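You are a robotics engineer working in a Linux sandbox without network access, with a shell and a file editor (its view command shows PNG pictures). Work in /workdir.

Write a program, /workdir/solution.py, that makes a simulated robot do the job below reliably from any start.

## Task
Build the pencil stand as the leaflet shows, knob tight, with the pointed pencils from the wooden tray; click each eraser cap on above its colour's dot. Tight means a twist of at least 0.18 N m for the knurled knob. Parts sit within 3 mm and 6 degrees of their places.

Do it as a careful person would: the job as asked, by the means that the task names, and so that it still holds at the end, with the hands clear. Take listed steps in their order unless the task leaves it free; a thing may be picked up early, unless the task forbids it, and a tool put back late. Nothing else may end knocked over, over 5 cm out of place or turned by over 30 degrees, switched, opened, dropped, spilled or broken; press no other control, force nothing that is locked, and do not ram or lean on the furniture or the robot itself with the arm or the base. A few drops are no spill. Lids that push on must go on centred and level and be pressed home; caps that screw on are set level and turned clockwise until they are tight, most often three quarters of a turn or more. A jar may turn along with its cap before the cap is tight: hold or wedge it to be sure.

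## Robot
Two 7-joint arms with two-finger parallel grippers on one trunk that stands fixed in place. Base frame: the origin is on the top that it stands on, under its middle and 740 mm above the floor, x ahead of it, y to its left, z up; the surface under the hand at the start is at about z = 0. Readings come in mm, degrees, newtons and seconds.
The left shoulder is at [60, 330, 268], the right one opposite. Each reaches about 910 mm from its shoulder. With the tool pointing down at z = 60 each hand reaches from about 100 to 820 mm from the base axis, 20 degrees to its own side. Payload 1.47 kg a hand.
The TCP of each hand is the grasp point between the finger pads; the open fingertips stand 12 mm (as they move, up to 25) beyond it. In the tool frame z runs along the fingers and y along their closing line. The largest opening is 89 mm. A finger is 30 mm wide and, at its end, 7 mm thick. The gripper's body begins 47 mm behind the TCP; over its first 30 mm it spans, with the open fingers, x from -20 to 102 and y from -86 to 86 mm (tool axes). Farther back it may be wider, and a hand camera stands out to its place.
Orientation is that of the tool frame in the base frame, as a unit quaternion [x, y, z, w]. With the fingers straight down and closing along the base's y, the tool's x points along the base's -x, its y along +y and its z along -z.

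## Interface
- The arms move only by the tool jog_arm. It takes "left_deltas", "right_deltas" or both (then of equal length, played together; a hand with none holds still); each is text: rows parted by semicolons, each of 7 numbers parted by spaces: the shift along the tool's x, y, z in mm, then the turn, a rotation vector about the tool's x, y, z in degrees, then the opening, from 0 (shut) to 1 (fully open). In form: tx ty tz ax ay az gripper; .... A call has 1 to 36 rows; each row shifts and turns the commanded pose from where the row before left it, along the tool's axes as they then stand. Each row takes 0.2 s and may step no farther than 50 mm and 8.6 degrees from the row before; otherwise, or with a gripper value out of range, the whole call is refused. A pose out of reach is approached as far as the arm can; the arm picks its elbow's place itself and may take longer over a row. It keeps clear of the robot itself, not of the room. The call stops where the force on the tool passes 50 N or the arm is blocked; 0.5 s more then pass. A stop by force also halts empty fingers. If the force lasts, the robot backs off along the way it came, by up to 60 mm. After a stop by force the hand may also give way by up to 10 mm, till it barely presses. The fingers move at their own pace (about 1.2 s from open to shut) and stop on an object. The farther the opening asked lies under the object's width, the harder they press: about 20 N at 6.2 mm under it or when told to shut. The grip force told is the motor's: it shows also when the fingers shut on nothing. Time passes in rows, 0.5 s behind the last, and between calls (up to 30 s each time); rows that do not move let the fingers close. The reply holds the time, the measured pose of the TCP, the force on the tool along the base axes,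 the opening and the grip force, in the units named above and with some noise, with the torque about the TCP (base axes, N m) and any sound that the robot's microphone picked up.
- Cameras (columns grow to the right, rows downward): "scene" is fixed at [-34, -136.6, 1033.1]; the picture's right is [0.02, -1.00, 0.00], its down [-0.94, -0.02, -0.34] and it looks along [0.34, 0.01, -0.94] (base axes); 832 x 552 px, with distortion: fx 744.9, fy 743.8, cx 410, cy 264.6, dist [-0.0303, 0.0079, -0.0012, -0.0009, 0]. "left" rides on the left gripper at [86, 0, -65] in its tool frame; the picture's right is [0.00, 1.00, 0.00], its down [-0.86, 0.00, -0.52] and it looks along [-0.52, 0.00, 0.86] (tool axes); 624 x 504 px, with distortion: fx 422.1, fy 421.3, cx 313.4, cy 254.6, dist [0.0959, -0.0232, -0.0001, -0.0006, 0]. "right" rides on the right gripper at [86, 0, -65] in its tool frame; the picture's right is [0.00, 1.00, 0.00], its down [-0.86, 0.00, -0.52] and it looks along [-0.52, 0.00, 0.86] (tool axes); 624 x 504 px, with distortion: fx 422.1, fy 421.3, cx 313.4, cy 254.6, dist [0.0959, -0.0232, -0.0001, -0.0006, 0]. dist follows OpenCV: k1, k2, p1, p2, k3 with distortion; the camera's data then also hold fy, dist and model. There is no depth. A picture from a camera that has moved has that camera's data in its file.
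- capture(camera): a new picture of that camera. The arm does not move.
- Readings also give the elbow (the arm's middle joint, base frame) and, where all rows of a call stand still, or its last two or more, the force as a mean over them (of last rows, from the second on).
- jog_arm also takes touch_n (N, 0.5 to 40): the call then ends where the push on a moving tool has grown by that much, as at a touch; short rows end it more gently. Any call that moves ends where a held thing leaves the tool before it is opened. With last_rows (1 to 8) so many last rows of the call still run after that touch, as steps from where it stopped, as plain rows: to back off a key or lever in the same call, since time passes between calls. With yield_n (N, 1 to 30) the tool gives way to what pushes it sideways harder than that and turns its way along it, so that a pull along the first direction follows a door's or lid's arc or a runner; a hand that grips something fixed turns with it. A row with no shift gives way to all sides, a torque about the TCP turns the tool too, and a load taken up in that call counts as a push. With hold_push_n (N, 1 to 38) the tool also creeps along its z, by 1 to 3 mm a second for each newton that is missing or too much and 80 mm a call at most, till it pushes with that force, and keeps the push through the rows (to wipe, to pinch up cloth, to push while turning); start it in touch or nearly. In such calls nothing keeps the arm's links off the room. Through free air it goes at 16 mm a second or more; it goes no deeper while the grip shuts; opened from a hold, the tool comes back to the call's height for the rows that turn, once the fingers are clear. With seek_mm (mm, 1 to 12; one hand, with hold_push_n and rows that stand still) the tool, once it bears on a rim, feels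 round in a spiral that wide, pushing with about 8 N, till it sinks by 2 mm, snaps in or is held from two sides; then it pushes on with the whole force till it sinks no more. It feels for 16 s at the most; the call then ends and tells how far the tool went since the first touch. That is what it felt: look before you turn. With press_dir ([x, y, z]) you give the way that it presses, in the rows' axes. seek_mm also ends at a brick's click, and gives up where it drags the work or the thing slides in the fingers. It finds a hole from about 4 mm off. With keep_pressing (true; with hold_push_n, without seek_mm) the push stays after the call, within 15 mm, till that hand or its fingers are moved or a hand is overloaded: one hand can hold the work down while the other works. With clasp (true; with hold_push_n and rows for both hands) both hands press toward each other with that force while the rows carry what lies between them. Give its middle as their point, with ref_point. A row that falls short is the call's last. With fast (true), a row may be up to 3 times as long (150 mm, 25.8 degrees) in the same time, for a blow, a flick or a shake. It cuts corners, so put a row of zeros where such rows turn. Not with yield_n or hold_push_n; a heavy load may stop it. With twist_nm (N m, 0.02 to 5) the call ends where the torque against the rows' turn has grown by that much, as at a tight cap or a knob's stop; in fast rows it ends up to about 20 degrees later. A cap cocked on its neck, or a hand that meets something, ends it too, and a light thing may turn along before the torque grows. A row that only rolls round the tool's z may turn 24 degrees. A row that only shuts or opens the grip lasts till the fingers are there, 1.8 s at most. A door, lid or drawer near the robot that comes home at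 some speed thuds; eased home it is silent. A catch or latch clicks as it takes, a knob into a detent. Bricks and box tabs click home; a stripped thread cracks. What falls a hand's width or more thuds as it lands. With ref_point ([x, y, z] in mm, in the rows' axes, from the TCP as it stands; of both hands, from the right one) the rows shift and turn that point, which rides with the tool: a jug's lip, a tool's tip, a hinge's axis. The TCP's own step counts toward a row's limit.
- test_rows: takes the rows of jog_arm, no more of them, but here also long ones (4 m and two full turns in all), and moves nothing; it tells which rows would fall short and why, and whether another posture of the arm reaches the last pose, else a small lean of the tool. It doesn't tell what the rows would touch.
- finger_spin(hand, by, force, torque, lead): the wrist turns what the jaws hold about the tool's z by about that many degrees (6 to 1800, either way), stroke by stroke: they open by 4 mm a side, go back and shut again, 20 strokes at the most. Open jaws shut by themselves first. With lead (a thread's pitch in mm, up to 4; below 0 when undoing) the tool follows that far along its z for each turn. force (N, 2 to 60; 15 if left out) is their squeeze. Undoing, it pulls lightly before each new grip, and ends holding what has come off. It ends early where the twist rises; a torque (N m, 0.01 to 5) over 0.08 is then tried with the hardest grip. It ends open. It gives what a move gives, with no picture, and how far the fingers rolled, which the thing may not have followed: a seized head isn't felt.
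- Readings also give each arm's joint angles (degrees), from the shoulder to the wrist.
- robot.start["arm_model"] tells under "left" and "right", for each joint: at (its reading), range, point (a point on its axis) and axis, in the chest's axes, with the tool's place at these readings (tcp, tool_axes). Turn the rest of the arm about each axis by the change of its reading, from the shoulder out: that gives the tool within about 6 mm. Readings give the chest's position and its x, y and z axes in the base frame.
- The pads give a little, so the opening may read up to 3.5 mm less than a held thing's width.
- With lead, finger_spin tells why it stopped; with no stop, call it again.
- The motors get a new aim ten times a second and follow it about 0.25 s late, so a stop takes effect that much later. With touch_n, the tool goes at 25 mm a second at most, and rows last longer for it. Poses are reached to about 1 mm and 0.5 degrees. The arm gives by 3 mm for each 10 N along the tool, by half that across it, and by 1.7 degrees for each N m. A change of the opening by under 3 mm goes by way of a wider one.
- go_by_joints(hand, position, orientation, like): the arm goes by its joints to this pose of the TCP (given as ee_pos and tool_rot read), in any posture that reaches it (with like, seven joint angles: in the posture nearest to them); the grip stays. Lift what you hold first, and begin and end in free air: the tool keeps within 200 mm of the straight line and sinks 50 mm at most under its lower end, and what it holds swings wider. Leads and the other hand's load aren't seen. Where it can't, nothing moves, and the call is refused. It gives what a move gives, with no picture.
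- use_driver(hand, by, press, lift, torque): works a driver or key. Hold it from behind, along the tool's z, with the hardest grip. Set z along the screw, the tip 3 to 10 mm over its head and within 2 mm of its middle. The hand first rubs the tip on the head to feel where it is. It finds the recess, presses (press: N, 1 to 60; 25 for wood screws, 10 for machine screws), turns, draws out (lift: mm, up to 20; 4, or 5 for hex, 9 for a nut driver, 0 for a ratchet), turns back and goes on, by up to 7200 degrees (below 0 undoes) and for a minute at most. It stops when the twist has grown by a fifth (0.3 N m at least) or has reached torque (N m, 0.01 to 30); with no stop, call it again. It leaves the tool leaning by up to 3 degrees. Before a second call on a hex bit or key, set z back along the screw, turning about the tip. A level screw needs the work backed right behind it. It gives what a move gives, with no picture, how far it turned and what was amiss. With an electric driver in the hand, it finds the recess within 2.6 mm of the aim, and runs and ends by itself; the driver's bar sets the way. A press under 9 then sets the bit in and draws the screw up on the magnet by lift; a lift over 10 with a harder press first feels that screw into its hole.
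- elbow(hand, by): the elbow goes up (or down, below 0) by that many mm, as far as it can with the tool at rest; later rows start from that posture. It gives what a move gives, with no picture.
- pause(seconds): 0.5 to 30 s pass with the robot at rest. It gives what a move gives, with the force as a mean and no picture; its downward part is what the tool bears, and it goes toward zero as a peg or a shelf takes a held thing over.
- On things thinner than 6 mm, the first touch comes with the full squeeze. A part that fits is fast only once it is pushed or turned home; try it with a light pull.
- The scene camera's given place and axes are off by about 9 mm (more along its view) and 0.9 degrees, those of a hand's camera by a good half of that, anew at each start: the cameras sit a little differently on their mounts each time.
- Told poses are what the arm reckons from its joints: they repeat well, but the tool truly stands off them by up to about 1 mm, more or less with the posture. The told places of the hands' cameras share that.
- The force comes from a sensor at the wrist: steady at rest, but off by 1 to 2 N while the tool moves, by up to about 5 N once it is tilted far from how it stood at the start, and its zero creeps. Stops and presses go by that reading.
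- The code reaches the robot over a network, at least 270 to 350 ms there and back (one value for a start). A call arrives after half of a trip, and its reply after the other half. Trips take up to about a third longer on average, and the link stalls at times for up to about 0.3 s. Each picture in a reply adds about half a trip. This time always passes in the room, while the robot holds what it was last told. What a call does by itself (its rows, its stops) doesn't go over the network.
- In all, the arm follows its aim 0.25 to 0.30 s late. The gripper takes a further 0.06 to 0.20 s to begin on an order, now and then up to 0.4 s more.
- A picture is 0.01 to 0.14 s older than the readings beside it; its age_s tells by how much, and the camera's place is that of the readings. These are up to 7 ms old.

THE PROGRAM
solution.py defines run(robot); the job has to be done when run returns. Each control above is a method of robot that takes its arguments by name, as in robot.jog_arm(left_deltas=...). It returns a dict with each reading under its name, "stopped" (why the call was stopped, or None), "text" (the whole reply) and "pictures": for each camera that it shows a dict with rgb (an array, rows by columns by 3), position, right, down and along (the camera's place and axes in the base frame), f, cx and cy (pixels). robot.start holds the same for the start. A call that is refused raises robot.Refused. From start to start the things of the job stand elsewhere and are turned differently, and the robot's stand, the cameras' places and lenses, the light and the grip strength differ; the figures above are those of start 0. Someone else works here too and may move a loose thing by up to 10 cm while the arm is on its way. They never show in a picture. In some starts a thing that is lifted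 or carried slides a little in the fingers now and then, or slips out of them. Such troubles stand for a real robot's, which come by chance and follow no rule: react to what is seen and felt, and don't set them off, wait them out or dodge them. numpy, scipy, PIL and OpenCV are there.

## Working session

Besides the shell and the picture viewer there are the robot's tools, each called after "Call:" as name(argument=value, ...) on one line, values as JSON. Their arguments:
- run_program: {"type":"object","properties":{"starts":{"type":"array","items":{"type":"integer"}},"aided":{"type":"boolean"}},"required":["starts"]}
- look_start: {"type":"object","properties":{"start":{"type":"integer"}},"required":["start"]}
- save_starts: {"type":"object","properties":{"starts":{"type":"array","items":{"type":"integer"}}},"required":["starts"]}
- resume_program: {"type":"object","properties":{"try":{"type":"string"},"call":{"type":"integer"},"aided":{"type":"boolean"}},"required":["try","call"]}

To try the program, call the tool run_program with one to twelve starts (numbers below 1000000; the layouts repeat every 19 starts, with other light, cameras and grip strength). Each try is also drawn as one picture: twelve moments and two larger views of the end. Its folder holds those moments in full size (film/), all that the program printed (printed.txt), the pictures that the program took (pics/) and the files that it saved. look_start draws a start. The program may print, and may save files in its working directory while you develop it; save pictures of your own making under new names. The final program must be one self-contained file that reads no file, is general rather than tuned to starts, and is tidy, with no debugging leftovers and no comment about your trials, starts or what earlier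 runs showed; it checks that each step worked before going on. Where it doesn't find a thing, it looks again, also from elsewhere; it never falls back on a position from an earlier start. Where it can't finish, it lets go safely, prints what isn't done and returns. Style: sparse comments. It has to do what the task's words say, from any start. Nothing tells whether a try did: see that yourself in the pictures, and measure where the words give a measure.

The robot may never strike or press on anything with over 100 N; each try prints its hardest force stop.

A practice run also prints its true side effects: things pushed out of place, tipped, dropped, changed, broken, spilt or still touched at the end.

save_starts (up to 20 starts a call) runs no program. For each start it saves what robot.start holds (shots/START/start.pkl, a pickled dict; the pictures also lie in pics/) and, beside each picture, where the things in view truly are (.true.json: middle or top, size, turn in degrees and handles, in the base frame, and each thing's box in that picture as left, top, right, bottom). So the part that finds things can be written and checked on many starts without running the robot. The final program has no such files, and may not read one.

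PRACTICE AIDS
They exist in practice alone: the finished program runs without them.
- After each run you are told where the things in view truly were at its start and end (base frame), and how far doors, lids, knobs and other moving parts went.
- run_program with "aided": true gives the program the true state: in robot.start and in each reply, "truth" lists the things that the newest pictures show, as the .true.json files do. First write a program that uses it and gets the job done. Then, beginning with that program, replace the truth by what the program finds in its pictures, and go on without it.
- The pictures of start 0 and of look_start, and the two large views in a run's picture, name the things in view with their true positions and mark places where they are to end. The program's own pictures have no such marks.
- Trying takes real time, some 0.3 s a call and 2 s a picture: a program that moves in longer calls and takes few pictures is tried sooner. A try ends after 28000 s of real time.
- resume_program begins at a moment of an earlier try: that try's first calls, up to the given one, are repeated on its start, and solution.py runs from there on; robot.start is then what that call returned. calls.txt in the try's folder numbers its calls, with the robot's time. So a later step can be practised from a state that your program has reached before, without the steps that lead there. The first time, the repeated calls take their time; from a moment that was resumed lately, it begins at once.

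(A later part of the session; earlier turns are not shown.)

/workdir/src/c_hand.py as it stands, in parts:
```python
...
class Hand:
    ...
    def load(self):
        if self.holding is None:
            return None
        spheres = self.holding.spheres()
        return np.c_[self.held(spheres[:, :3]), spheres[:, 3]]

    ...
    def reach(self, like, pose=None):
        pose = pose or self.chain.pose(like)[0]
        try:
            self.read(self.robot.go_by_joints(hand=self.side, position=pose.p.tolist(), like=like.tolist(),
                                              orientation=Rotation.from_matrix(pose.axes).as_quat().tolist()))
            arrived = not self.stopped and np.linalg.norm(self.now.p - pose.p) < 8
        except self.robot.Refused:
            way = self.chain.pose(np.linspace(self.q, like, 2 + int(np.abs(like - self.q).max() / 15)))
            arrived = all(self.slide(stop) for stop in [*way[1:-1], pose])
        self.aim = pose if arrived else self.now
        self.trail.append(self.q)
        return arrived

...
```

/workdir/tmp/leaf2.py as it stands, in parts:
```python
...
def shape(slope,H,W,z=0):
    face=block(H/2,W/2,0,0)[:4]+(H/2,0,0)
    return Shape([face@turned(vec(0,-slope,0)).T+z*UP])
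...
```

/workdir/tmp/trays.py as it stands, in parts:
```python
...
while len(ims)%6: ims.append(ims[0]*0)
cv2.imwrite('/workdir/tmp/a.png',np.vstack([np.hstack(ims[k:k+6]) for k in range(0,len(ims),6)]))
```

View /workdir/tmp/s19093.png

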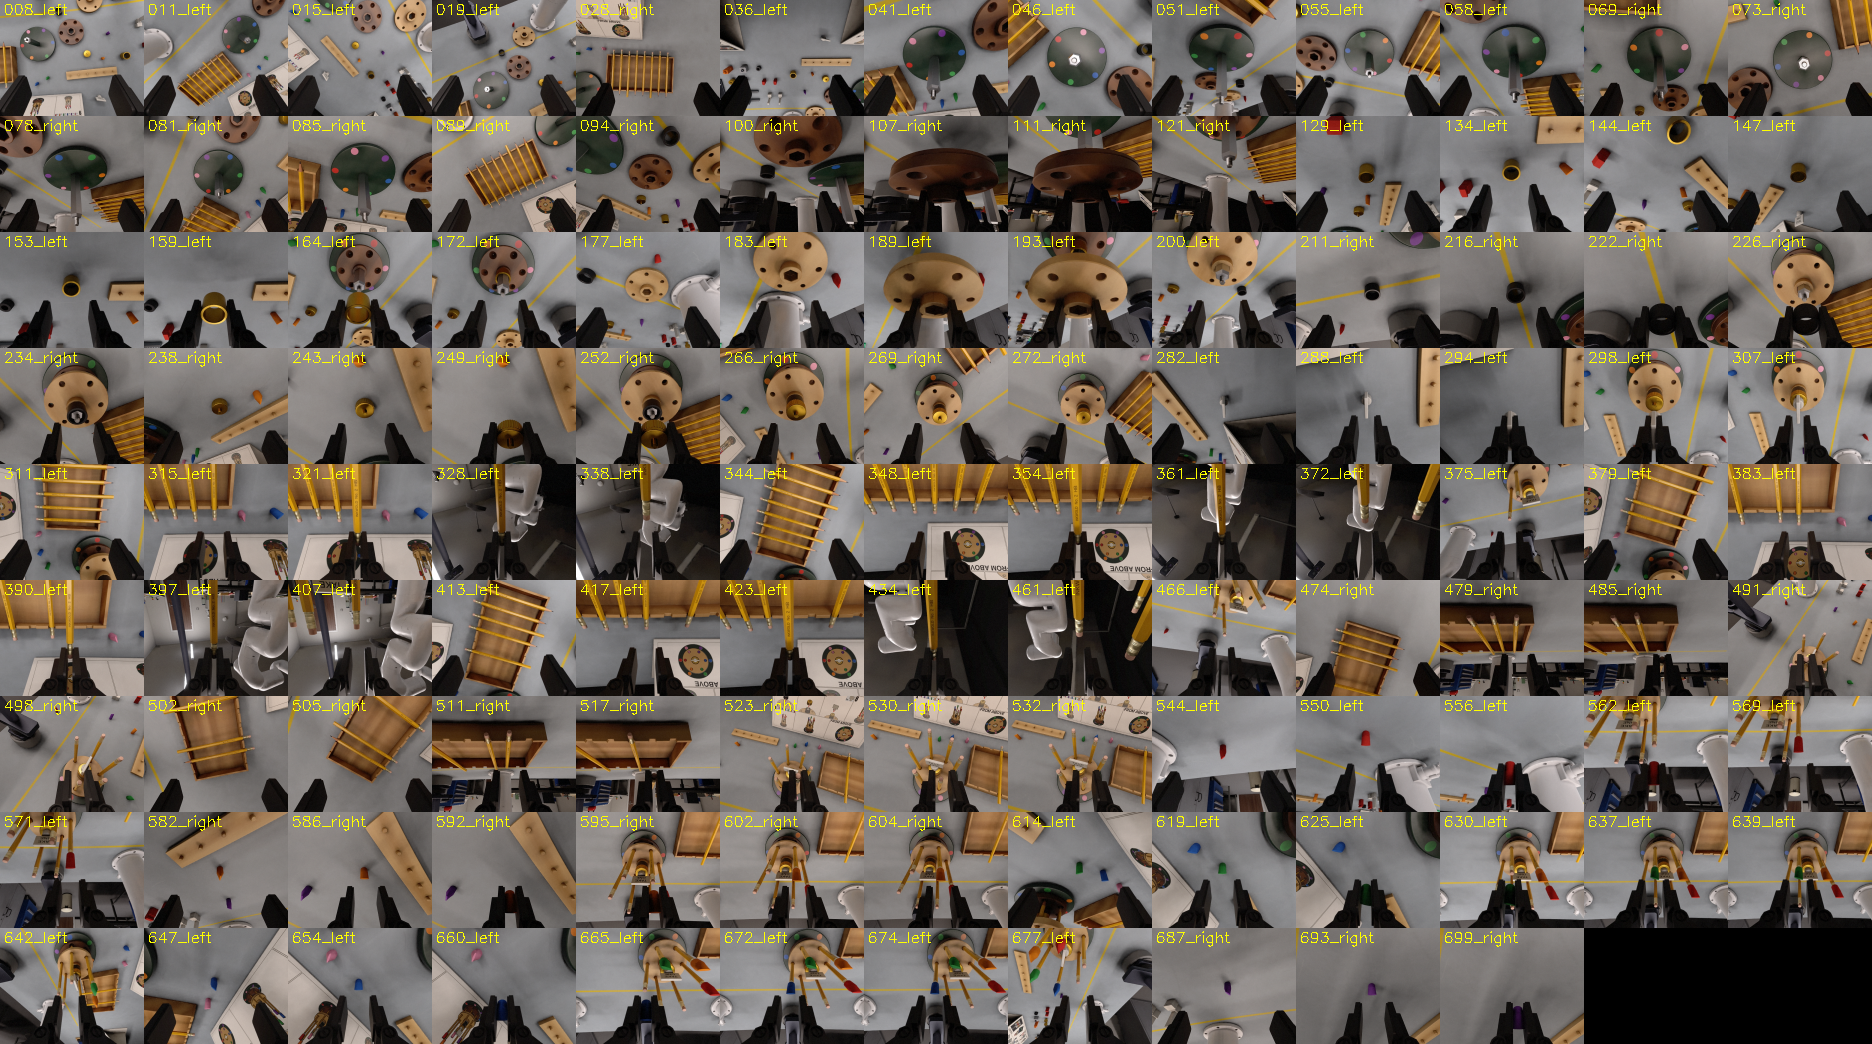

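View /workdir/tmp/s19089.png

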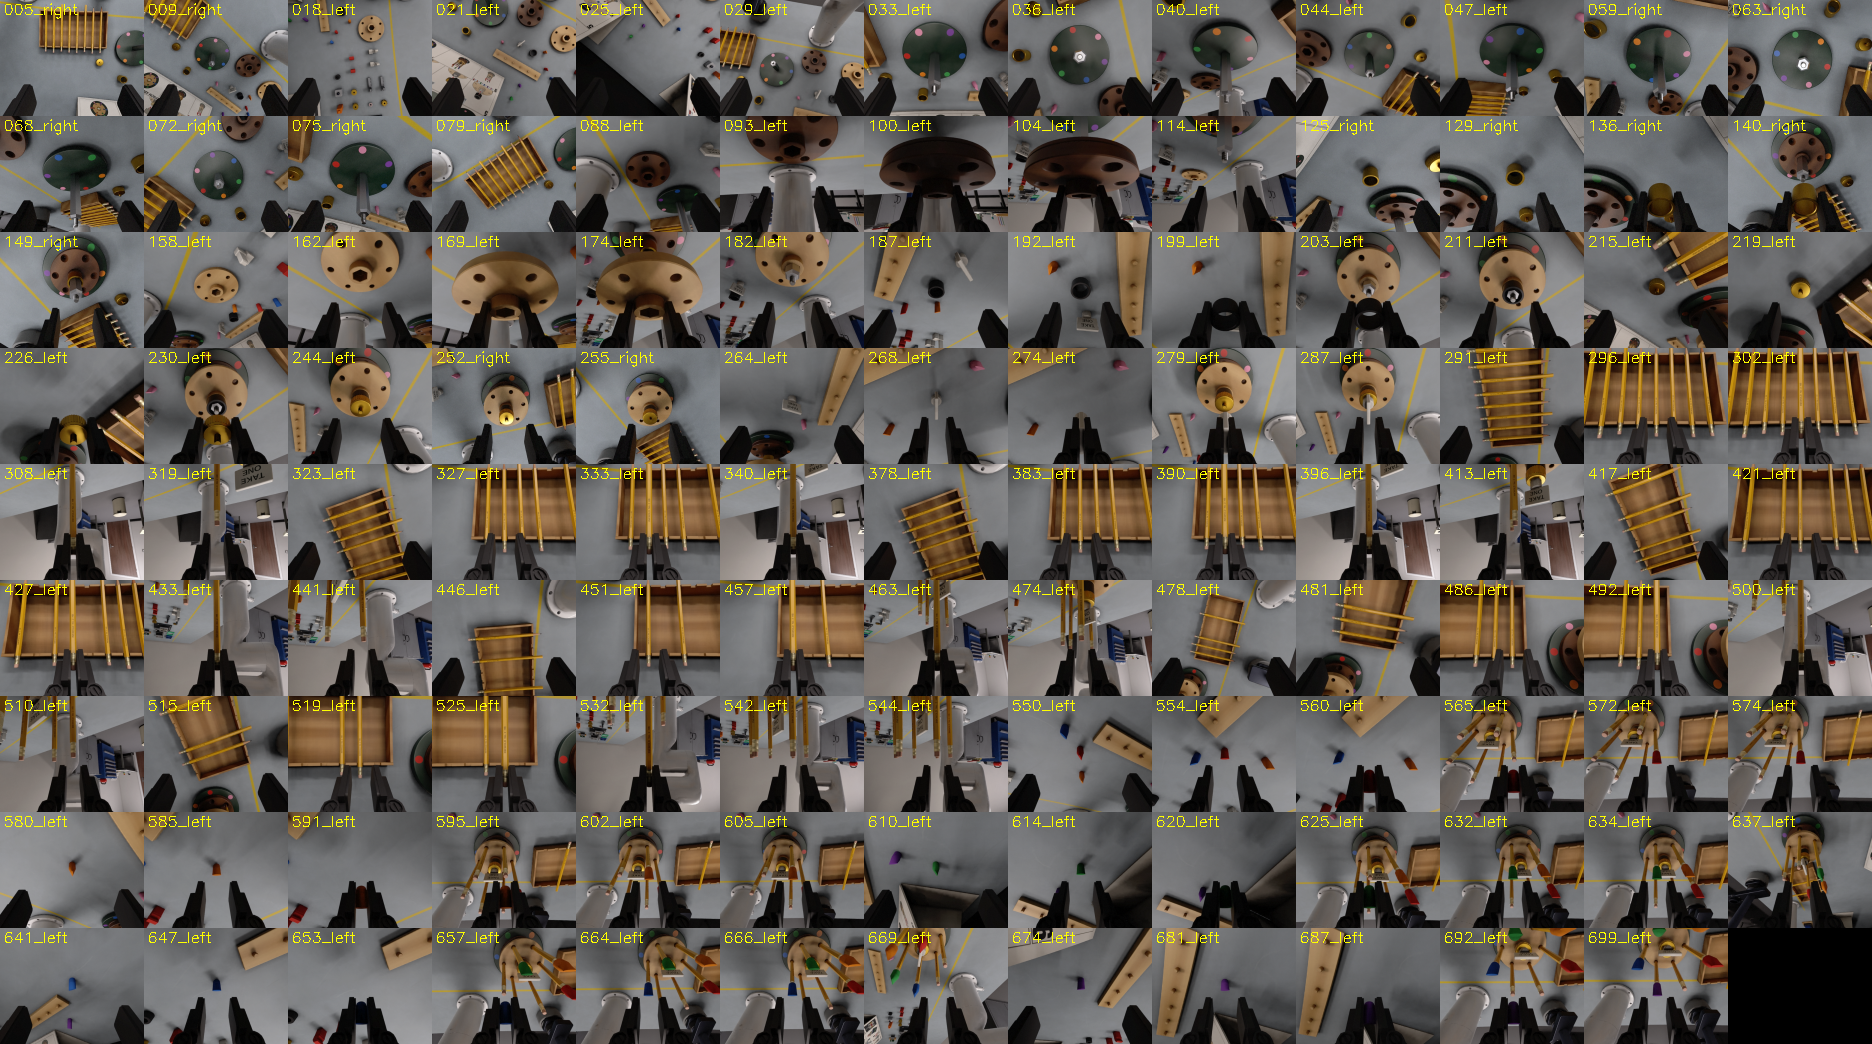

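View /workdir/tmp/s19124.png

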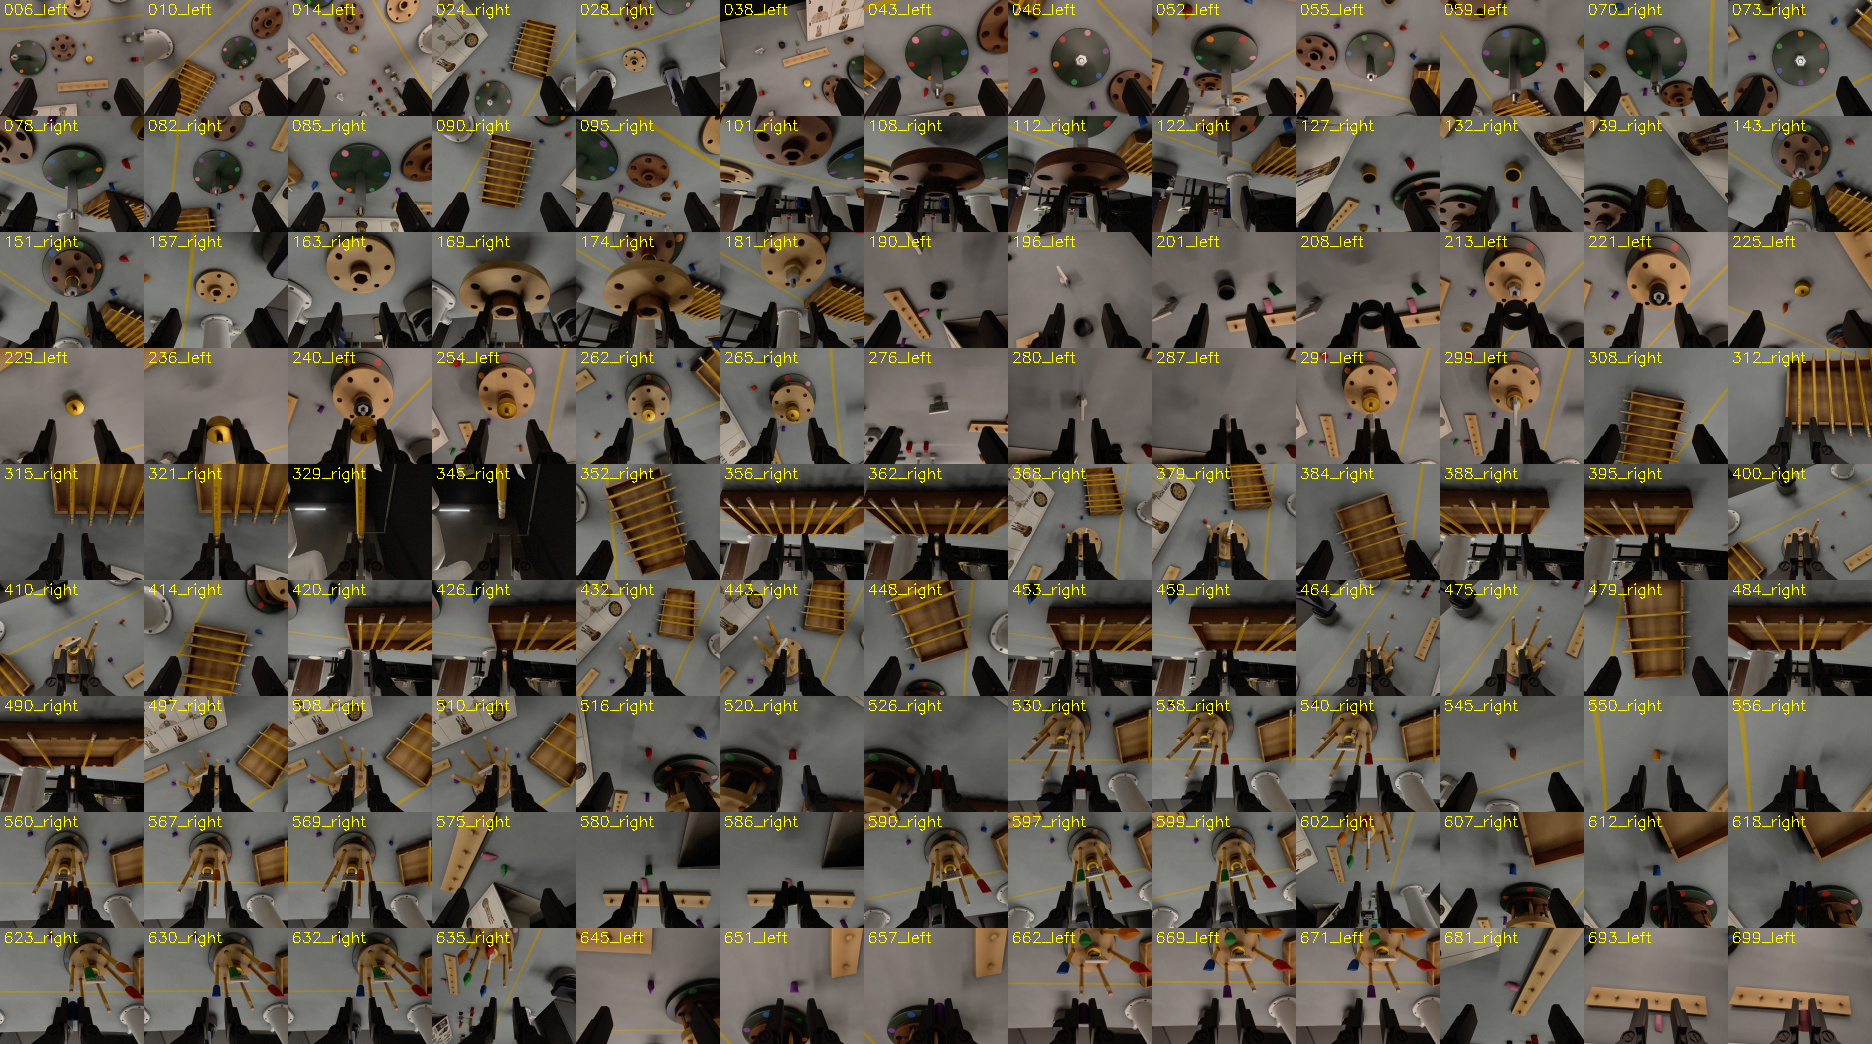

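View /workdir/tmp/s19094.png

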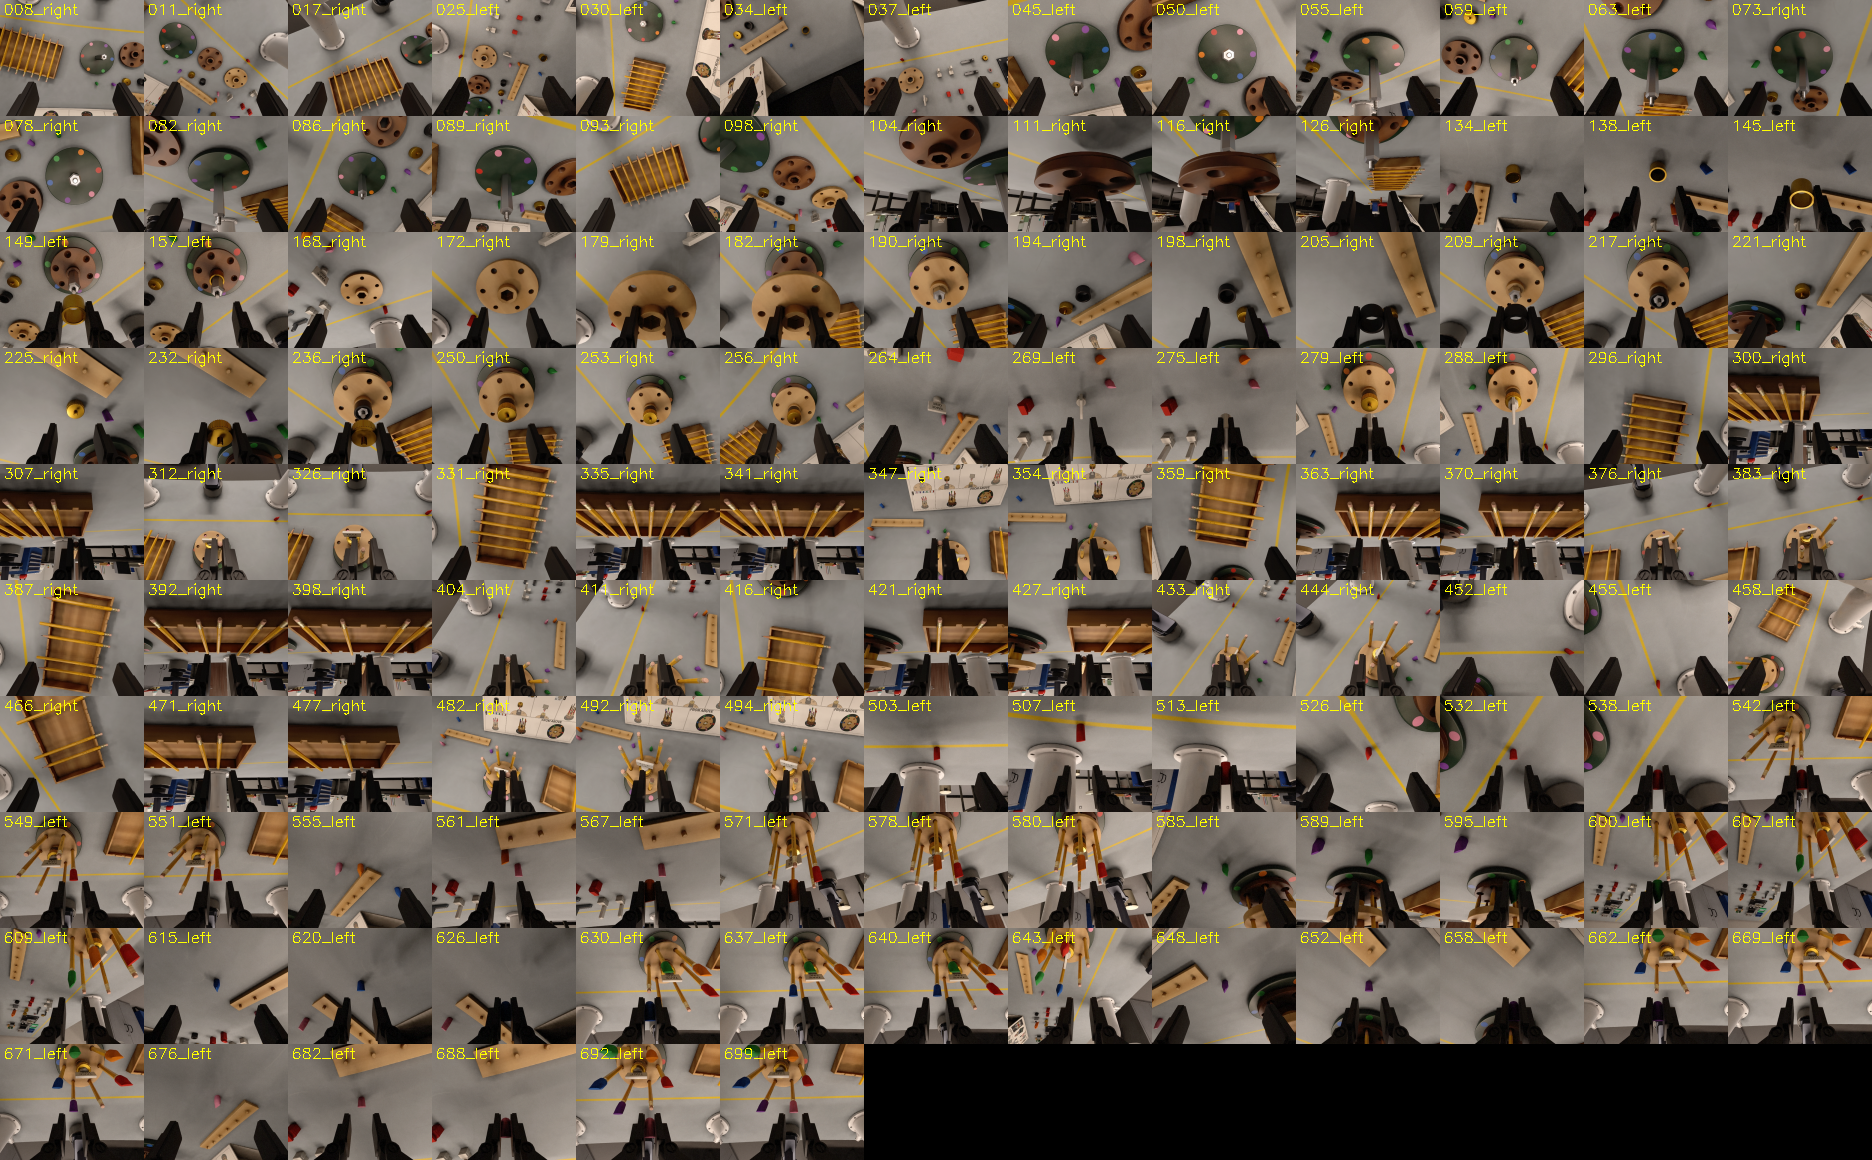

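```bash
cd /workdir && OMP_NUM_THREADS=1 python3 - <<'E'
import cv2,glob,numpy as np,json
d='runs/066_start19094/pics/'
P=None
def proj(j,p):
    v=np.array(p)-np.array(j['position']); x,y,z=v@np.array(j['right']),v@np.array(j['down']),v@np.array(j['along'])
    return (j['cx']+j['f']*x/z, j['cy']+j['f']*y/z,z)
j=json.load(open(d+'507_left.json')); print(list(j.keys()))
a=cv2.imread(d+'507_left.png'); h=cv2.cvtColor(a,cv2.COLOR_BGR2HSV); m=(((h[...,0]<6)|(h[...,0]>172))&(h[...,1]>150)&(h[...,2]>30)); ys,xs=np.nonzero(m); u,v=np.median(xs),np.median(ys)
r=np.array(j['right'])*(u-j['cx'])/j['f']+np.array(j['down'])*(v-j['cy'])/j['f']+np.array(j['along']); c=np.array(j['position']); P=c+r*(6-c[2])/r[2]; print(P)
ims=[]
for f in sorted(glob.glob(d+'*.json')):
    j=json.load(open(f)); u,v,z=proj(j,P); a=cv2.imread(f[:-4]+'png')
    if z>0 and 10<u<a.shape[1]-10 and 10<v<a.shape[0]-10:
        s=int(50*j['f']/z); b=cv2.copyMakeBorder(a,s,s,s,s,0)[int(v):int(v)+2*s,int(u):int(u)+2*s]; b=cv2.resize((255*(b/255.)**.8).astype(np.uint8),(150,150)); cv2.putText(b,f.split('/')[-1][:-5],(2,12),0,.45,(0,255,255),1); ims.append(b)
ims=ims[:24]
while len(ims)%12: ims.append(ims[0]*0)
cv2.imwrite('tmp/a.png',np.vstack([np.hstack(ims[k:k+12]) for k in range(0,len(ims),12)]))
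E
grep -rhiE "twist" runs/*/printed.txt | cut -c1-260 | sed 's/[0-9]\+\(\.[0-9]\+\)\? deg/N deg/g' | sort | uniq -c | sort -rn | head -12
```

```text
['position', 'right', 'down', 'along', 'f', 'cx', 'cy', 'fy', 'dist', 'model', 'age_s']
[167.71360598 288.03067499   6.        ]
      1 ['time_s: 534.4', 'left_ee_pos: [320.1, 106.9, 134.9]', 'left_tool_rot: [-0.36, 0.933, 0.002, -0.001]', 'left_wrist_force: [0.2, 0.4, 0.1]', 'left_mean force: [0.17, 0.38, 0.13]', 'left_wrist_torque: [-0.05, 0.01, -0.01]', 'left_finger_gap: 46.5', 'left_grippe
```

View /workdir/tmp/a.png

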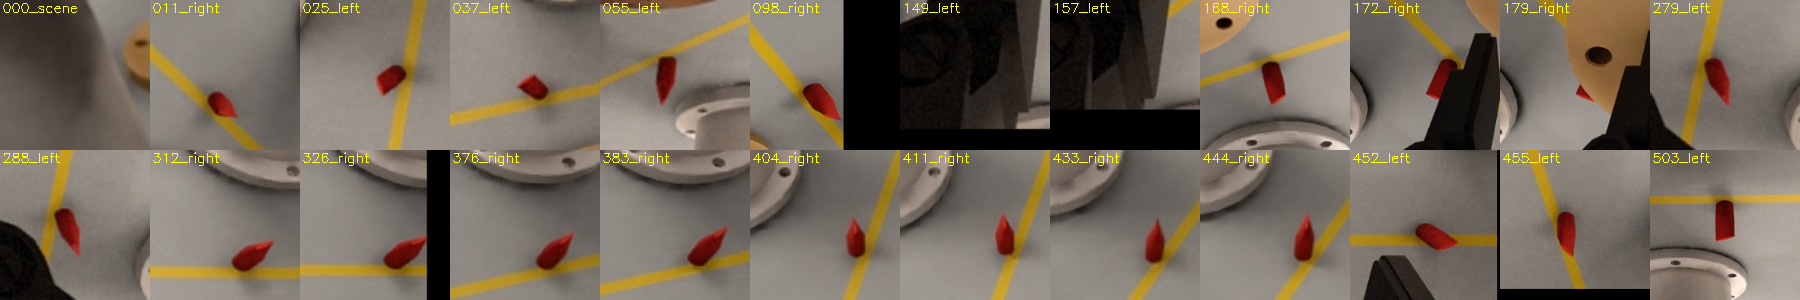

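```bash
cd /workdir && grep -rliE "twist" runs/*/printed.txt | head; grep -rhiE "twist" runs/*/printed.txt | cut -c260-1500; grep -rhE "spin|spun" runs/0[3-5]*/printed.txt | cut -c1-250 | tail -5; cat dev/probe.py | head -30; sed -n 200,212p runs/066_start19080/calls.txt
```

```text
runs/044_start19002/printed.txt
er_force: 0.2', 'fingers rolled: 329.0', 'strokes: 6', 'stopped: the twist at the wrist rose to the torque asked for']


def run(robot):
    h=Hand(robot,'right',Room()); h.opening=0
    def shot(tag):
        s=robot.capture(camera='scene')
        print(tag,np.round(h.now.p),h.q,[(t['centre'],t.get('tilt')) for t in (s.get('truth') or []) if 'pencil' in t['name'] and (t['centre'][1]<-150 or t['centre'][2]>120)])
    shot('before')
    pose=Pose([420.5399252943943, -443.2963659089631, 101.79877690725026],np.array([[-0.9458180878768266, -0.3246824877946838, 0.0030703036459573596], [-0.3246888119761203, 0.9458191103830861, -0.001840057521683534], [-0.0023065174091998052, -0.0027372529299539384, -0.9999935936913987]]))
    (q,),_=h.chain.solve(pose)
    *stages,last=np.linspace(h.q,q,COUNT+1)[1:]
    for s in stages: h.reach(s)
    h.reach(last,pose); shot('after'); robot.capture(camera='right')
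200 375.5 s capture
201 376.8 s jog_arm
202 377.8 s jog_arm
203 380.0 s jog_arm
204 445.2 s finger_spin
205 446.2 s jog_arm
206 509.6 s finger_spin
207 510.6 s jog_arm
208 537.0 s finger_spin
209 538.3 s jog_arm
210 539.6 s pause
211 540.0 s capture
212 542.5 s go_by_joints
```

```bash
cd /workdir && cat runs/066_start19080/pics/*.json >/dev/null; ls runs/066_start19080/pics | grep png | sed -n 44,52p | tr '\n' ' '; cat > solution.py <<'E'
import numpy as np
from scipy.spatial.transform import Rotation
def run(robot):
    s=robot.start
    side=min(('left','right'),key=lambda k:np.hypot(s[k+'_ee_pos'][0]-320,s[k+'_ee_pos'][1]+95))
    print(side,s[side+'_ee_pos'],s[side+'_finger_gap'],s.get('stopped'))
    def knob():
        r=robot.capture(camera='scene')
        return [{k:t[k] for k in t if k in('centre','turn','yaw','turn_deg')} or t for t in r.get('truth') or [] if 'knob' in t['name']]
    print(knob())
    key=side+'_deltas'
    r=robot.jog_arm(**{key:'0 0 0 0 0 0 0;0 0 0 0 0 0 0;0 0 0 0 0 0 0'})
    print('gripped',r[side+'_finger_gap'],r[side+'_gripper_force'],r[side+'_wrist_torque'],knob())
    for k in range(7):
        r=robot.jog_arm(**{key:'0 0 0 0 0 0.3 0;0 0 0 0 0 0 0;0 0 0 0 0 0 0'})
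        print(round(.3*(k+1),1),'deg',r[side+'_wrist_torque'],knob() if k%2==0 else '')
    r=robot.jog_arm(**{key:'0 0 0 0 0 0 0.6;0 0 0 0 0 0 0.6'})
    print(r[side+'_wrist_torque'],knob())
E
```

```text
235_left.png 250_left.png 257_right.png 260_right.png 265_right.png 269_right.png 275_right.png 279_right.png 288_right.png 
```

Call:
resume_program(try="066_start19080", call=208, aided=true)

```text
start 19080: the program ran to its end; ended at 555 s after 16 calls; force stops 0; side effects: none; picture: runs/067_start19080/film.png
truly, at the start (base frame, mm): socket disc middle [288.0, 55.0, 14.0], turned -90.0 degrees; brass spacer middle [175.0, 2.0, 13.0], turned 110.0 degrees; guide disc middle [116.0, 179.0, 13.0], turned 75.0 degrees; top collar middle [474.0, -93.0, 10.0], turned -86.0 degrees; pointed pencil middle [334.0, -254.0, 35.0], turned 176.0 degrees; pointed pencil middle [334.0, -286.0, 35.0], turned -4.0 degrees; pointed pencil middle [329.0, -350.0, 35.0], turned 176.0 degrees; pointed pencil middle [325.0, -382.0, 35.0], turned 176.0 degrees; pointed pencil middle [323.0, -446.0, 34.0], turned -4.0 degrees; pointed pencil middle [316.0, -477.0, 35.0], turned 176.0 degrees; knurled knob middle [569.0, 232.0, 13.0], turned -69.0 degrees; small sign middle [319.0, 308.0, 20.0], turned -177.0 degrees; eraser cap middle [433.0, -54.0, 13.0], turned -128.0 degrees; eraser cap middle [411.0, 194.0, 13.0], turned 162.0 degrees; eraser cap middle [176.0, -101.0, 13.0], turned -120.0 degrees; eraser cap middle [117.0, 83.0, 13.0], turned -180.0 degrees
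truly, at the end (base frame, mm): top collar middle [321.0, -95.0, 104.0], turned -41.0 degrees; pointed pencil middle [334.0, -254.0, 35.0], turned 176.0 degrees; pointed pencil middle [334.0, -286.0, 35.0], turned -4.0 degrees; pointed pencil middle [329.0, -350.0, 35.0], turned 176.0 degrees; pointed pencil middle [325.0, -382.0, 35.0], turned 176.0 degrees; pointed pencil middle [323.0, -446.0, 34.0], turned -4.0 degrees; pointed pencil middle [316.0, -477.0, 35.0], turned 176.0 degrees; knurled knob middle [320.0, -95.0, 126.0], turned -130.0 degrees; eraser cap middle [176.0, -101.0, 13.0], turned -120.0 degrees; blunt pencil middle [326.0, -318.0, 35.0], turned -4.0 degrees; wooden tray middle [326.0, -366.0, 18.0], turned -94.0 degrees; peg strip middle [475.0, 125.0, 9.0], turned -90.0 degrees; leaflet middle [648.0, -98.0, 133.0], turned -95.0 degrees; blunt pencil middle [320.0, -414.0, 35.0], turned -4.0 degrees
left [319.2, -95.5, 144.1] 48.0 the twist at the wrist rose to the torque asked for
[{'centre': [320.0, -95.0, 126.0], 'yaw': -128.0}]
gripped 30.4 27.6 [0.0, 0.07, -0.02] [{'centre': [320.0, -95.0, 126.0], 'yaw': -128.0}]
0.3 deg [-0.01, 0.06, 0.16] [{'centre': [320.0, -95.0, 126.0], 'yaw': -128.0}]
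0.6 deg [-0.05, 0.04, 0.25] 
0.9 deg [-0.03, -0.06, 0.16] [{'centre': [320.0, -95.0, 126.0], 'yaw': -129.0}]
1.2 deg [-0.04, 0.06, 0.17] 
1.5 deg [-0.04, 0.02, 0.21] [{'centre': [320.0, -95.0, 126.0], 'yaw': -129.0}]
1.8 deg [-0.06, 0.05, 0.26] 
2.1 deg [-0.01, -0.07, 0.17] [{'centre': [320.0, -95.0, 126.0], 'yaw': -130.0}]
[0.0, 0.02, 0.0] [{'centre': [320.0, -95.0, 126.0], 'yaw': -130.0}]
```

```bash
cd /workdir && grep -n "TIGHT" final_v*.py | cut -c1-170; grep -rlE "twist_nm" runs/*/solution.py | head; ls dev; cat > solution.py <<'E'
import numpy as np
def run(robot):
    s=robot.start
    side=min(('left','right'),key=lambda k:np.hypot(s[k+'_ee_pos'][0]-320,s[k+'_ee_pos'][1]+95))
    def knob():
        r=robot.capture(camera='scene')
        return [(t['name'][:12],t.get('yaw')) for t in r.get('truth') or [] if any(w in t['name'] for w in ('knob','collar','disc','base','stand'))]
    def torque(n=8):
        return np.round(np.mean([robot.pause(seconds=0.5)[side+'_wrist_torque'][2] for _ in range(n)]),3)
    key=side+'_deltas'
    print('open',torque(),knob())
    r=robot.jog_arm(**{key:'0 0 0 0 0 0 0;0 0 0 0 0 0 0;0 0 0 0 0 0 0'})
    print('gripped',r[side+'_finger_gap'],r[side+'_gripper_force'],torque(),knob())
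    total=0
    for step in (.4,.4,1,1,1,2,2,2,3,3,3,4,4,4,5,5):
        r=robot.jog_arm(**{key:f'0 0 0 0 0 {step} 0'}); total+=step
        t=[r[side+'_wrist_torque'][2]]+[robot.pause(seconds=0.5)[side+'_wrist_torque'][2] for _ in range(7)]
        print(round(total,1),'deg',t,round(np.mean(t),3),r['stopped'],[l for l in r['text'].split('\n') if 'sound' in l],knob())
        if np.mean(t)>0.5: break
    r=robot.jog_arm(**{key:'0 0 0 0 0 0 0.6;0 0 0 0 0 0 0.6'})
    print('open',torque(),knob())
E
```

```text
final_v1.py:1566:TIGHT = 0.27
final_v1.py:1698:                hand.read(self.robot.finger_spin(hand=hand.side, by=1440, force=15, torque=TIGHT, lead=1.25))
final_v2.py:1569:TIGHT = 0.27
final_v2.py:1703:                hand.read(self.robot.finger_spin(hand=hand.side, by=1440, force=15, torque=TIGHT, lead=1.25))
final_v3.py:1637:TIGHT = 0.27
final_v3.py:1771:                hand.read(self.robot.finger_spin(hand=hand.side, by=1440, force=15, torque=TIGHT, lead=1.25))
final_v4.py:1643:TIGHT = 0.27
final_v4.py:1777:                hand.read(self.robot.finger_spin(hand=hand.side, by=1440, force=15, torque=TIGHT, lead=1.25))
final_v5.py:1644:TIGHT = 0.27
final_v5.py:1778:                hand.read(self.robot.finger_spin(hand=hand.side, by=1440, force=15, torque=TIGHT, lead=1.25))
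collect.py
common.py
full.py
geom.py
hack.py
lib0.py
probe.py
rec.py
t1.py
```

Call:
resume_program(try="066_start19080", call=208, aided=true)

```text
start 19080: the program ran to its end; ended at 750 s after 173 calls; force stops 0; side effects: none; picture: runs/068_start19080/film.png
truly, at the start (base frame, mm): socket disc middle [288.0, 55.0, 14.0], turned -90.0 degrees; brass spacer middle [175.0, 2.0, 13.0], turned 110.0 degrees; guide disc middle [116.0, 179.0, 13.0], turned 75.0 degrees; top collar middle [474.0, -93.0, 10.0], turned -86.0 degrees; pointed pencil middle [334.0, -254.0, 35.0], turned 176.0 degrees; pointed pencil middle [334.0, -286.0, 35.0], turned -4.0 degrees; pointed pencil middle [329.0, -350.0, 35.0], turned 176.0 degrees; pointed pencil middle [325.0, -382.0, 35.0], turned 176.0 degrees; pointed pencil middle [323.0, -446.0, 34.0], turned -4.0 degrees; pointed pencil middle [316.0, -477.0, 35.0], turned 176.0 degrees; knurled knob middle [569.0, 232.0, 13.0], turned -69.0 degrees; small sign middle [319.0, 308.0, 20.0], turned -177.0 degrees; eraser cap middle [433.0, -54.0, 13.0], turned -128.0 degrees; eraser cap middle [411.0, 194.0, 13.0], turned 162.0 degrees; eraser cap middle [176.0, -101.0, 13.0], turned -120.0 degrees; eraser cap middle [117.0, 83.0, 13.0], turned -180.0 degrees
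truly, at the end (base frame, mm): socket disc middle [320.0, -95.0, 28.0], turned -90.0 degrees; guide disc middle [320.0, -95.0, 81.0], turned 149.0 degrees; top collar middle [321.0, -95.0, 104.0], turned -42.0 degrees; pointed pencil middle [334.0, -254.0, 35.0], turned 176.0 degrees; pointed pencil middle [334.0, -286.0, 35.0], turned -4.0 degrees; pointed pencil middle [329.0, -350.0, 35.0], turned 176.0 degrees; pointed pencil middle [325.0, -382.0, 35.0], turned 176.0 degrees; pointed pencil middle [323.0, -446.0, 34.0], turned -4.0 degrees; pointed pencil middle [316.0, -477.0, 35.0], turned 176.0 degrees; knurled knob middle [320.0, -95.0, 126.0], turned -140.0 degrees; eraser cap middle [433.0, -54.0, 13.0], turned -128.0 degrees; eraser cap middle [176.0, -101.0, 13.0], turned -120.0 degrees; pencil stand foot middle [320.0, -95.0, 62.0], turned -90.0 degrees; blunt pencil middle [326.0, -318.0, 35.0], turned -4.0 degrees; wooden tray middle [326.0, -366.0, 18.0], turned -94.0 degrees; leaflet middle [648.0, -98.0, 133.0], turned -95.0 degrees
ed knob', -130.0), ('pencil stand', -90.0)]
3.8 deg [0.3, 0.3, 0.21, 0.13, -0.04, 0.19, 0.03, 0.16] 0.16 None [] [('socket disc', -90.0), ('guide disc', 150.0), ('top collar', -41.0), ('knurled knob', -131.0), ('pencil stand', -90.0)]
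5.8 deg [0.4, 0.32, 0.21, 0.12, 0.18, 0.16, 0.03, 0.02] 0.18 None [] [('socket disc', -90.0), ('guide disc', 150.0), ('top collar', -41.0), ('knurled knob', -133.0), ('pencil stand', -90.0)]
7.8 deg [0.41, 0.19, 0.2, 0.1, 0.11, 0.17, 0.03, 0.16] 0.171 None [] [('socket disc', -90.0), ('guide disc', 150.0), ('top collar', -41.0), ('knurled knob', -135.0), ('pencil stand', -90.0)]
9.8 deg [0.4, 0.2, 0.11, 0.25, 0.2, 0.22, 0.14, 0.03] 0.194 None [] [('socket disc', -90.0), ('guide disc', 149.0), ('top collar', -41.0), ('knurled knob', -137.0), ('pencil stand', -90.0)]
12.8 deg [0.47, 0.28, 0.33, 0.15, 0.12, 0.01, 0.16, 0.13] 0.206 None [] [('socket disc', -90.0), ('guide disc', 149.0), ('top collar', -42.0), ('knurled knob', -138.0), ('pencil stand', -90.0)]
15.8 deg [0.47, 0.3, 0.29, 0.16, 0.04, 0.23, 0.19, 0.22] 0.238 None [] [('socket disc', -90.0), ('guide disc', 149.0), ('top collar', -42.0), ('knurled knob', -139.0), ('pencil stand', -90.0)]
18.8 deg [0.42, 0.19, 0.27, 0.13, 0.21, 0.19, 0.15, 0.22] 0.222 None [] [('socket disc', -90.0), ('guide disc', 149.0), ('top collar', -42.0), ('knurled knob', -140.0), ('pencil stand', -90.0)]
22.8 deg [0.35, 0.13, 0.21, 0.28, 0.0, -0.02, 0.02, 0.04] 0.126 None [] [('socket disc', -90.0), ('guide disc', 149.0), ('top collar', -42.0), ('knurled knob', -140.0), ('pencil stand', -90.0)]
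26.8 deg [0.36, 0.21, 0.11, 0.0, 0.23, 0.24, 0.17, 0.21] 0.191 None [] [('socket disc', -90.0), ('guide disc', 149.0), ('top collar', -42.0), ('knurled knob', -140.0), ('pencil stand', -90.0)]
30.8 deg [0.3, 0.22, 0.02, 0.13, -0.01, 0.04, 0.05, 0.14] 0.111 None [] [('socket disc', -90.0), ('guide disc', 149.0), ('top collar', -42.0), ('knurled knob', -141.0), ('pencil stand', -90.0)]
35.8 deg [0.21, -0.03, 0.07, -0.12, -0.08, -0.02, -0.07, -0.01] -0.006 None [] [('socket disc', -90.0), ('guide disc', 149.0), ('top collar', -42.0), ('knurled knob', -141.0), ('pencil stand', -90.0)]
40.8 deg [0.08, 0.01, -0.15, -0.1, -0.09, 0.04, -0.17, -0.02] -0.05 None [] [('socket disc', -90.0), ('guide disc', 149.0), ('top collar', -42.0), ('knurled knob', -140.0), ('pencil stand', -90.0)]
open 0.01 [('socket disc', -90.0), ('guide disc', 149.0), ('top collar', -42.0), ('knurled knob', -140.0), ('pencil stand', -90.0)]
```

```bash
cd /workdir && cut -c1-100 runs/068_start19080/printed.txt | head -8; grep -o "knurled knob', [-0-9.]*" runs/068_start19080/printed.txt | head -8 | tr '\n' ' '
```

```text
open 0.006 [('socket disc', -90.0), ('guide disc', 150.0), ('top collar', -41.0), ('knurled knob', -
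gripped 30.4 27.9 -0.021 [('socket disc', -90.0), ('guide disc', 150.0), ('top collar', -41.0), ('kn
0.4 deg [0.25, 0.14, 0.12, 0.07, 0.07, 0.05, 0.05, 0.03] 0.098 None [] [('socket disc', -90.0), ('gu
0.8 deg [0.23, 0.18, 0.13, 0.09, 0.04, 0.09, 0.02, 0.09] 0.109 None [] [('socket disc', -90.0), ('gu
1.8 deg [0.3, 0.23, 0.21, 0.0, 0.09, 0.09, 0.12, 0.04] 0.135 None [] [('socket disc', -90.0), ('guid
2.8 deg [0.3, 0.15, 0.08, 0.19, 0.06, 0.04, -0.01, 0.03] 0.105 None [] [('socket disc', -90.0), ('gu
3.8 deg [0.3, 0.3, 0.21, 0.13, -0.04, 0.19, 0.03, 0.16] 0.16 None [] [('socket disc', -90.0), ('guid
5.8 deg [0.4, 0.32, 0.21, 0.12, 0.18, 0.16, 0.03, 0.02] 0.18 None [] [('socket disc', -90.0), ('guid
knurled knob', -128.0 knurled knob', -128.0 knurled knob', -128.0 knurled knob', -129.0 knurled knob', -129.0 knurled knob', -130.0 knurled knob', -131.0 knurled knob', -133.0 
```

```bash
cd /workdir && cat > solution.py <<'E'
import numpy as np
def run(robot):
    s=robot.start
    side=min(('left','right'),key=lambda k:abs(s[k+'_ee_pos'][2]-142))
    key=side+'_deltas'
    print(side,s.get('stopped'))
    r=robot.jog_arm(**{key:'0 0 0 0 0 0 0;0 0 0 0 0 0 0;0 0 0 0 0 0 0'})
    robot.pause(seconds=3)
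    print('grip',r[side+'_gripper_force'],'zero',np.round(np.mean([robot.pause(seconds=0.5)[side+'_wrist_torque'][2] for _ in range(6)]),3))
    out=[]
    for step in (1,1,1):
        out.append(robot.jog_arm(**{key:f'0 0 0 0 0 {step} 0'})[side+'_wrist_torque'][2]); robot.pause(seconds=4)
    print('torque right after each 1 degree step',out)
    robot.jog_arm(**{key:'0 0 0 0 0 0 0.6;0 0 0 0 0 0 0.6'})
E
```

```text
(no output)
```

Call:
resume_program(try="066_start19090", call=205)

```text
start 19090: the program ran to its end; ended at 584 s after 15 calls; force stops 0; side effects: none; picture: runs/069_start19090/film.png
truly, at the start (base frame, mm): socket disc middle [330.0, 459.0, 14.0], turned -97.0 degrees; brass spacer middle [387.0, 575.0, 13.0], turned -91.0 degrees; guide disc middle [282.0, 607.0, 13.0], turned -87.0 degrees; top collar middle [444.0, 368.0, 10.0], turned 40.0 degrees; pointed pencil middle [202.0, 142.0, 35.0], turned -176.0 degrees; pointed pencil middle [206.0, 111.0, 35.0], turned 4.0 degrees; pointed pencil middle [210.0, 47.0, 35.0], turned -176.0 degrees; pointed pencil middle [211.0, 15.0, 35.0], turned -176.0 degrees; pointed pencil middle [217.0, -49.0, 34.0], turned 4.0 degrees; pointed pencil middle [215.0, -81.0, 35.0], turned -176.0 degrees; knurled knob middle [465.0, 742.0, 13.0], turned -110.0 degrees; small sign middle [588.0, 611.0, 20.0], turned 24.0 degrees; eraser cap middle [164.0, 503.0, 13.0], turned -49.0 degrees; eraser cap middle [428.0, 500.0, 13.0], turned -99.0 degrees; eraser cap middle [388.0, 631.0, 13.0], turned 19.0 degrees; eraser cap middle [534.0, 486.0, 13.0], turned -159.0 degrees
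truly, at the end (base frame, mm): socket disc middle [320.0, 305.0, 28.0], turned -90.0 degrees; brass spacer middle [321.0, 305.0, 55.0], turned -121.0 degrees; guide disc middle [320.0, 305.0, 81.0], turned -150.0 degrees; top collar middle [320.0, 304.0, 104.0], turned 0.0 degrees; pointed pencil middle [202.0, 142.0, 35.0], turned -176.0 degrees; pointed pencil middle [206.0, 111.0, 35.0], turned 4.0 degrees; pointed pencil middle [210.0, 47.0, 35.0], turned -176.0 degrees; pointed pencil middle [211.0, 15.0, 35.0], turned -176.0 degrees; pointed pencil middle [217.0, -49.0, 34.0], turned 4.0 degrees; pointed pencil middle [215.0, -81.0, 35.0], turned -176.0 degrees; knurled knob middle [320.0, 305.0, 126.0], turned -175.0 degrees; small sign middle [588.0, 611.0, 20.0], turned 24.0 degrees; eraser cap middle [164.0, 503.0, 13.0], turned -49.0 degrees; eraser cap middle [428.0, 500.0, 13.0], turned -99.0 degrees; eraser cap middle [388.0, 631.0, 13.0], turned 19.0 degrees; eraser cap middle [534.0, 486.0, 13.0], turned -159.0 degrees
left the twist at the wrist rose to the torque asked for
grip 26.0 zero 0.013
torque right after each 1 degree step [0.28, 0.27, 0.27]
```

Call:
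resume_program(try="066_start19089", call=203)

```text
start 19089: the program ran to its end; ended at 595 s after 15 calls; force stops 0; side effects: none; picture: runs/070_start19089/film.png
truly, at the start (base frame, mm): socket disc middle [203.0, 314.0, 14.0], turned -97.0 degrees; brass spacer middle [407.0, 118.0, 13.0], turned 125.0 degrees; guide disc middle [227.0, 495.0, 13.0], turned -98.0 degrees; top collar middle [345.0, 410.0, 10.0], turned 90.0 degrees; pointed pencil middle [213.0, 0.0, 35.0], turned -175.0 degrees; pointed pencil middle [217.0, -32.0, 35.0], turned 5.0 degrees; pointed pencil middle [222.0, -95.0, 35.0], turned -175.0 degrees; pointed pencil middle [223.0, -127.0, 35.0], turned -175.0 degrees; pointed pencil middle [231.0, -191.0, 34.0], turned 5.0 degrees; pointed pencil middle [229.0, -223.0, 35.0], turned -175.0 degrees; knurled knob middle [346.0, 17.0, 13.0], turned -89.0 degrees; small sign middle [340.0, 343.0, 20.0], turned 157.0 degrees; eraser cap middle [379.0, 494.0, 13.0], turned 50.0 degrees; eraser cap middle [317.0, 454.0, 13.0], turned -131.0 degrees; eraser cap middle [565.0, 428.0, 13.0], turned 126.0 degrees; eraser cap middle [403.0, 536.0, 13.0], turned 65.0 degrees
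truly, at the end (base frame, mm): socket disc middle [270.0, 155.0, 28.0], turned -150.0 degrees; guide disc middle [270.0, 155.0, 81.0], turned 150.0 degrees; pointed pencil middle [213.0, 0.0, 35.0], turned -175.0 degrees; pointed pencil middle [217.0, -32.0, 35.0], turned 5.0 degrees; pointed pencil middle [222.0, -95.0, 35.0], turned -175.0 degrees; pointed pencil middle [223.0, -127.0, 35.0], turned -175.0 degrees; pointed pencil middle [231.0, -191.0, 34.0], turned 5.0 degrees; pointed pencil middle [229.0, -223.0, 35.0], turned -175.0 degrees; eraser cap middle [379.0, 494.0, 13.0], turned 50.0 degrees; eraser cap middle [565.0, 428.0, 13.0], turned 126.0 degrees; eraser cap middle [403.0, 536.0, 13.0], turned 65.0 degrees; eraser cap middle [498.0, 432.0, 13.0], turned 23.0 degrees; eraser cap middle [370.0, 271.0, 13.0], turned 52.0 degrees; pencil stand foot middle [270.0, 155.0, 62.0], turned -90.0 degrees; blunt pencil middle [215.0, -64.0, 35.0], turned 5.0 degrees; knurled nut middle [100.0, -750.0, 143.0], turned -90.0 degrees
left the twist at the wrist rose to the torque asked for
grip 23.7 zero 0.025
torque right after each 1 degree step [0.37, 0.38, 0.38]
```

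```bash
cd /workdir && cp final_v5.py solution.py && md5sum solution.py
```

```text
1ed30fea840600ebb3f8ab5facf1a622  solution.py
```

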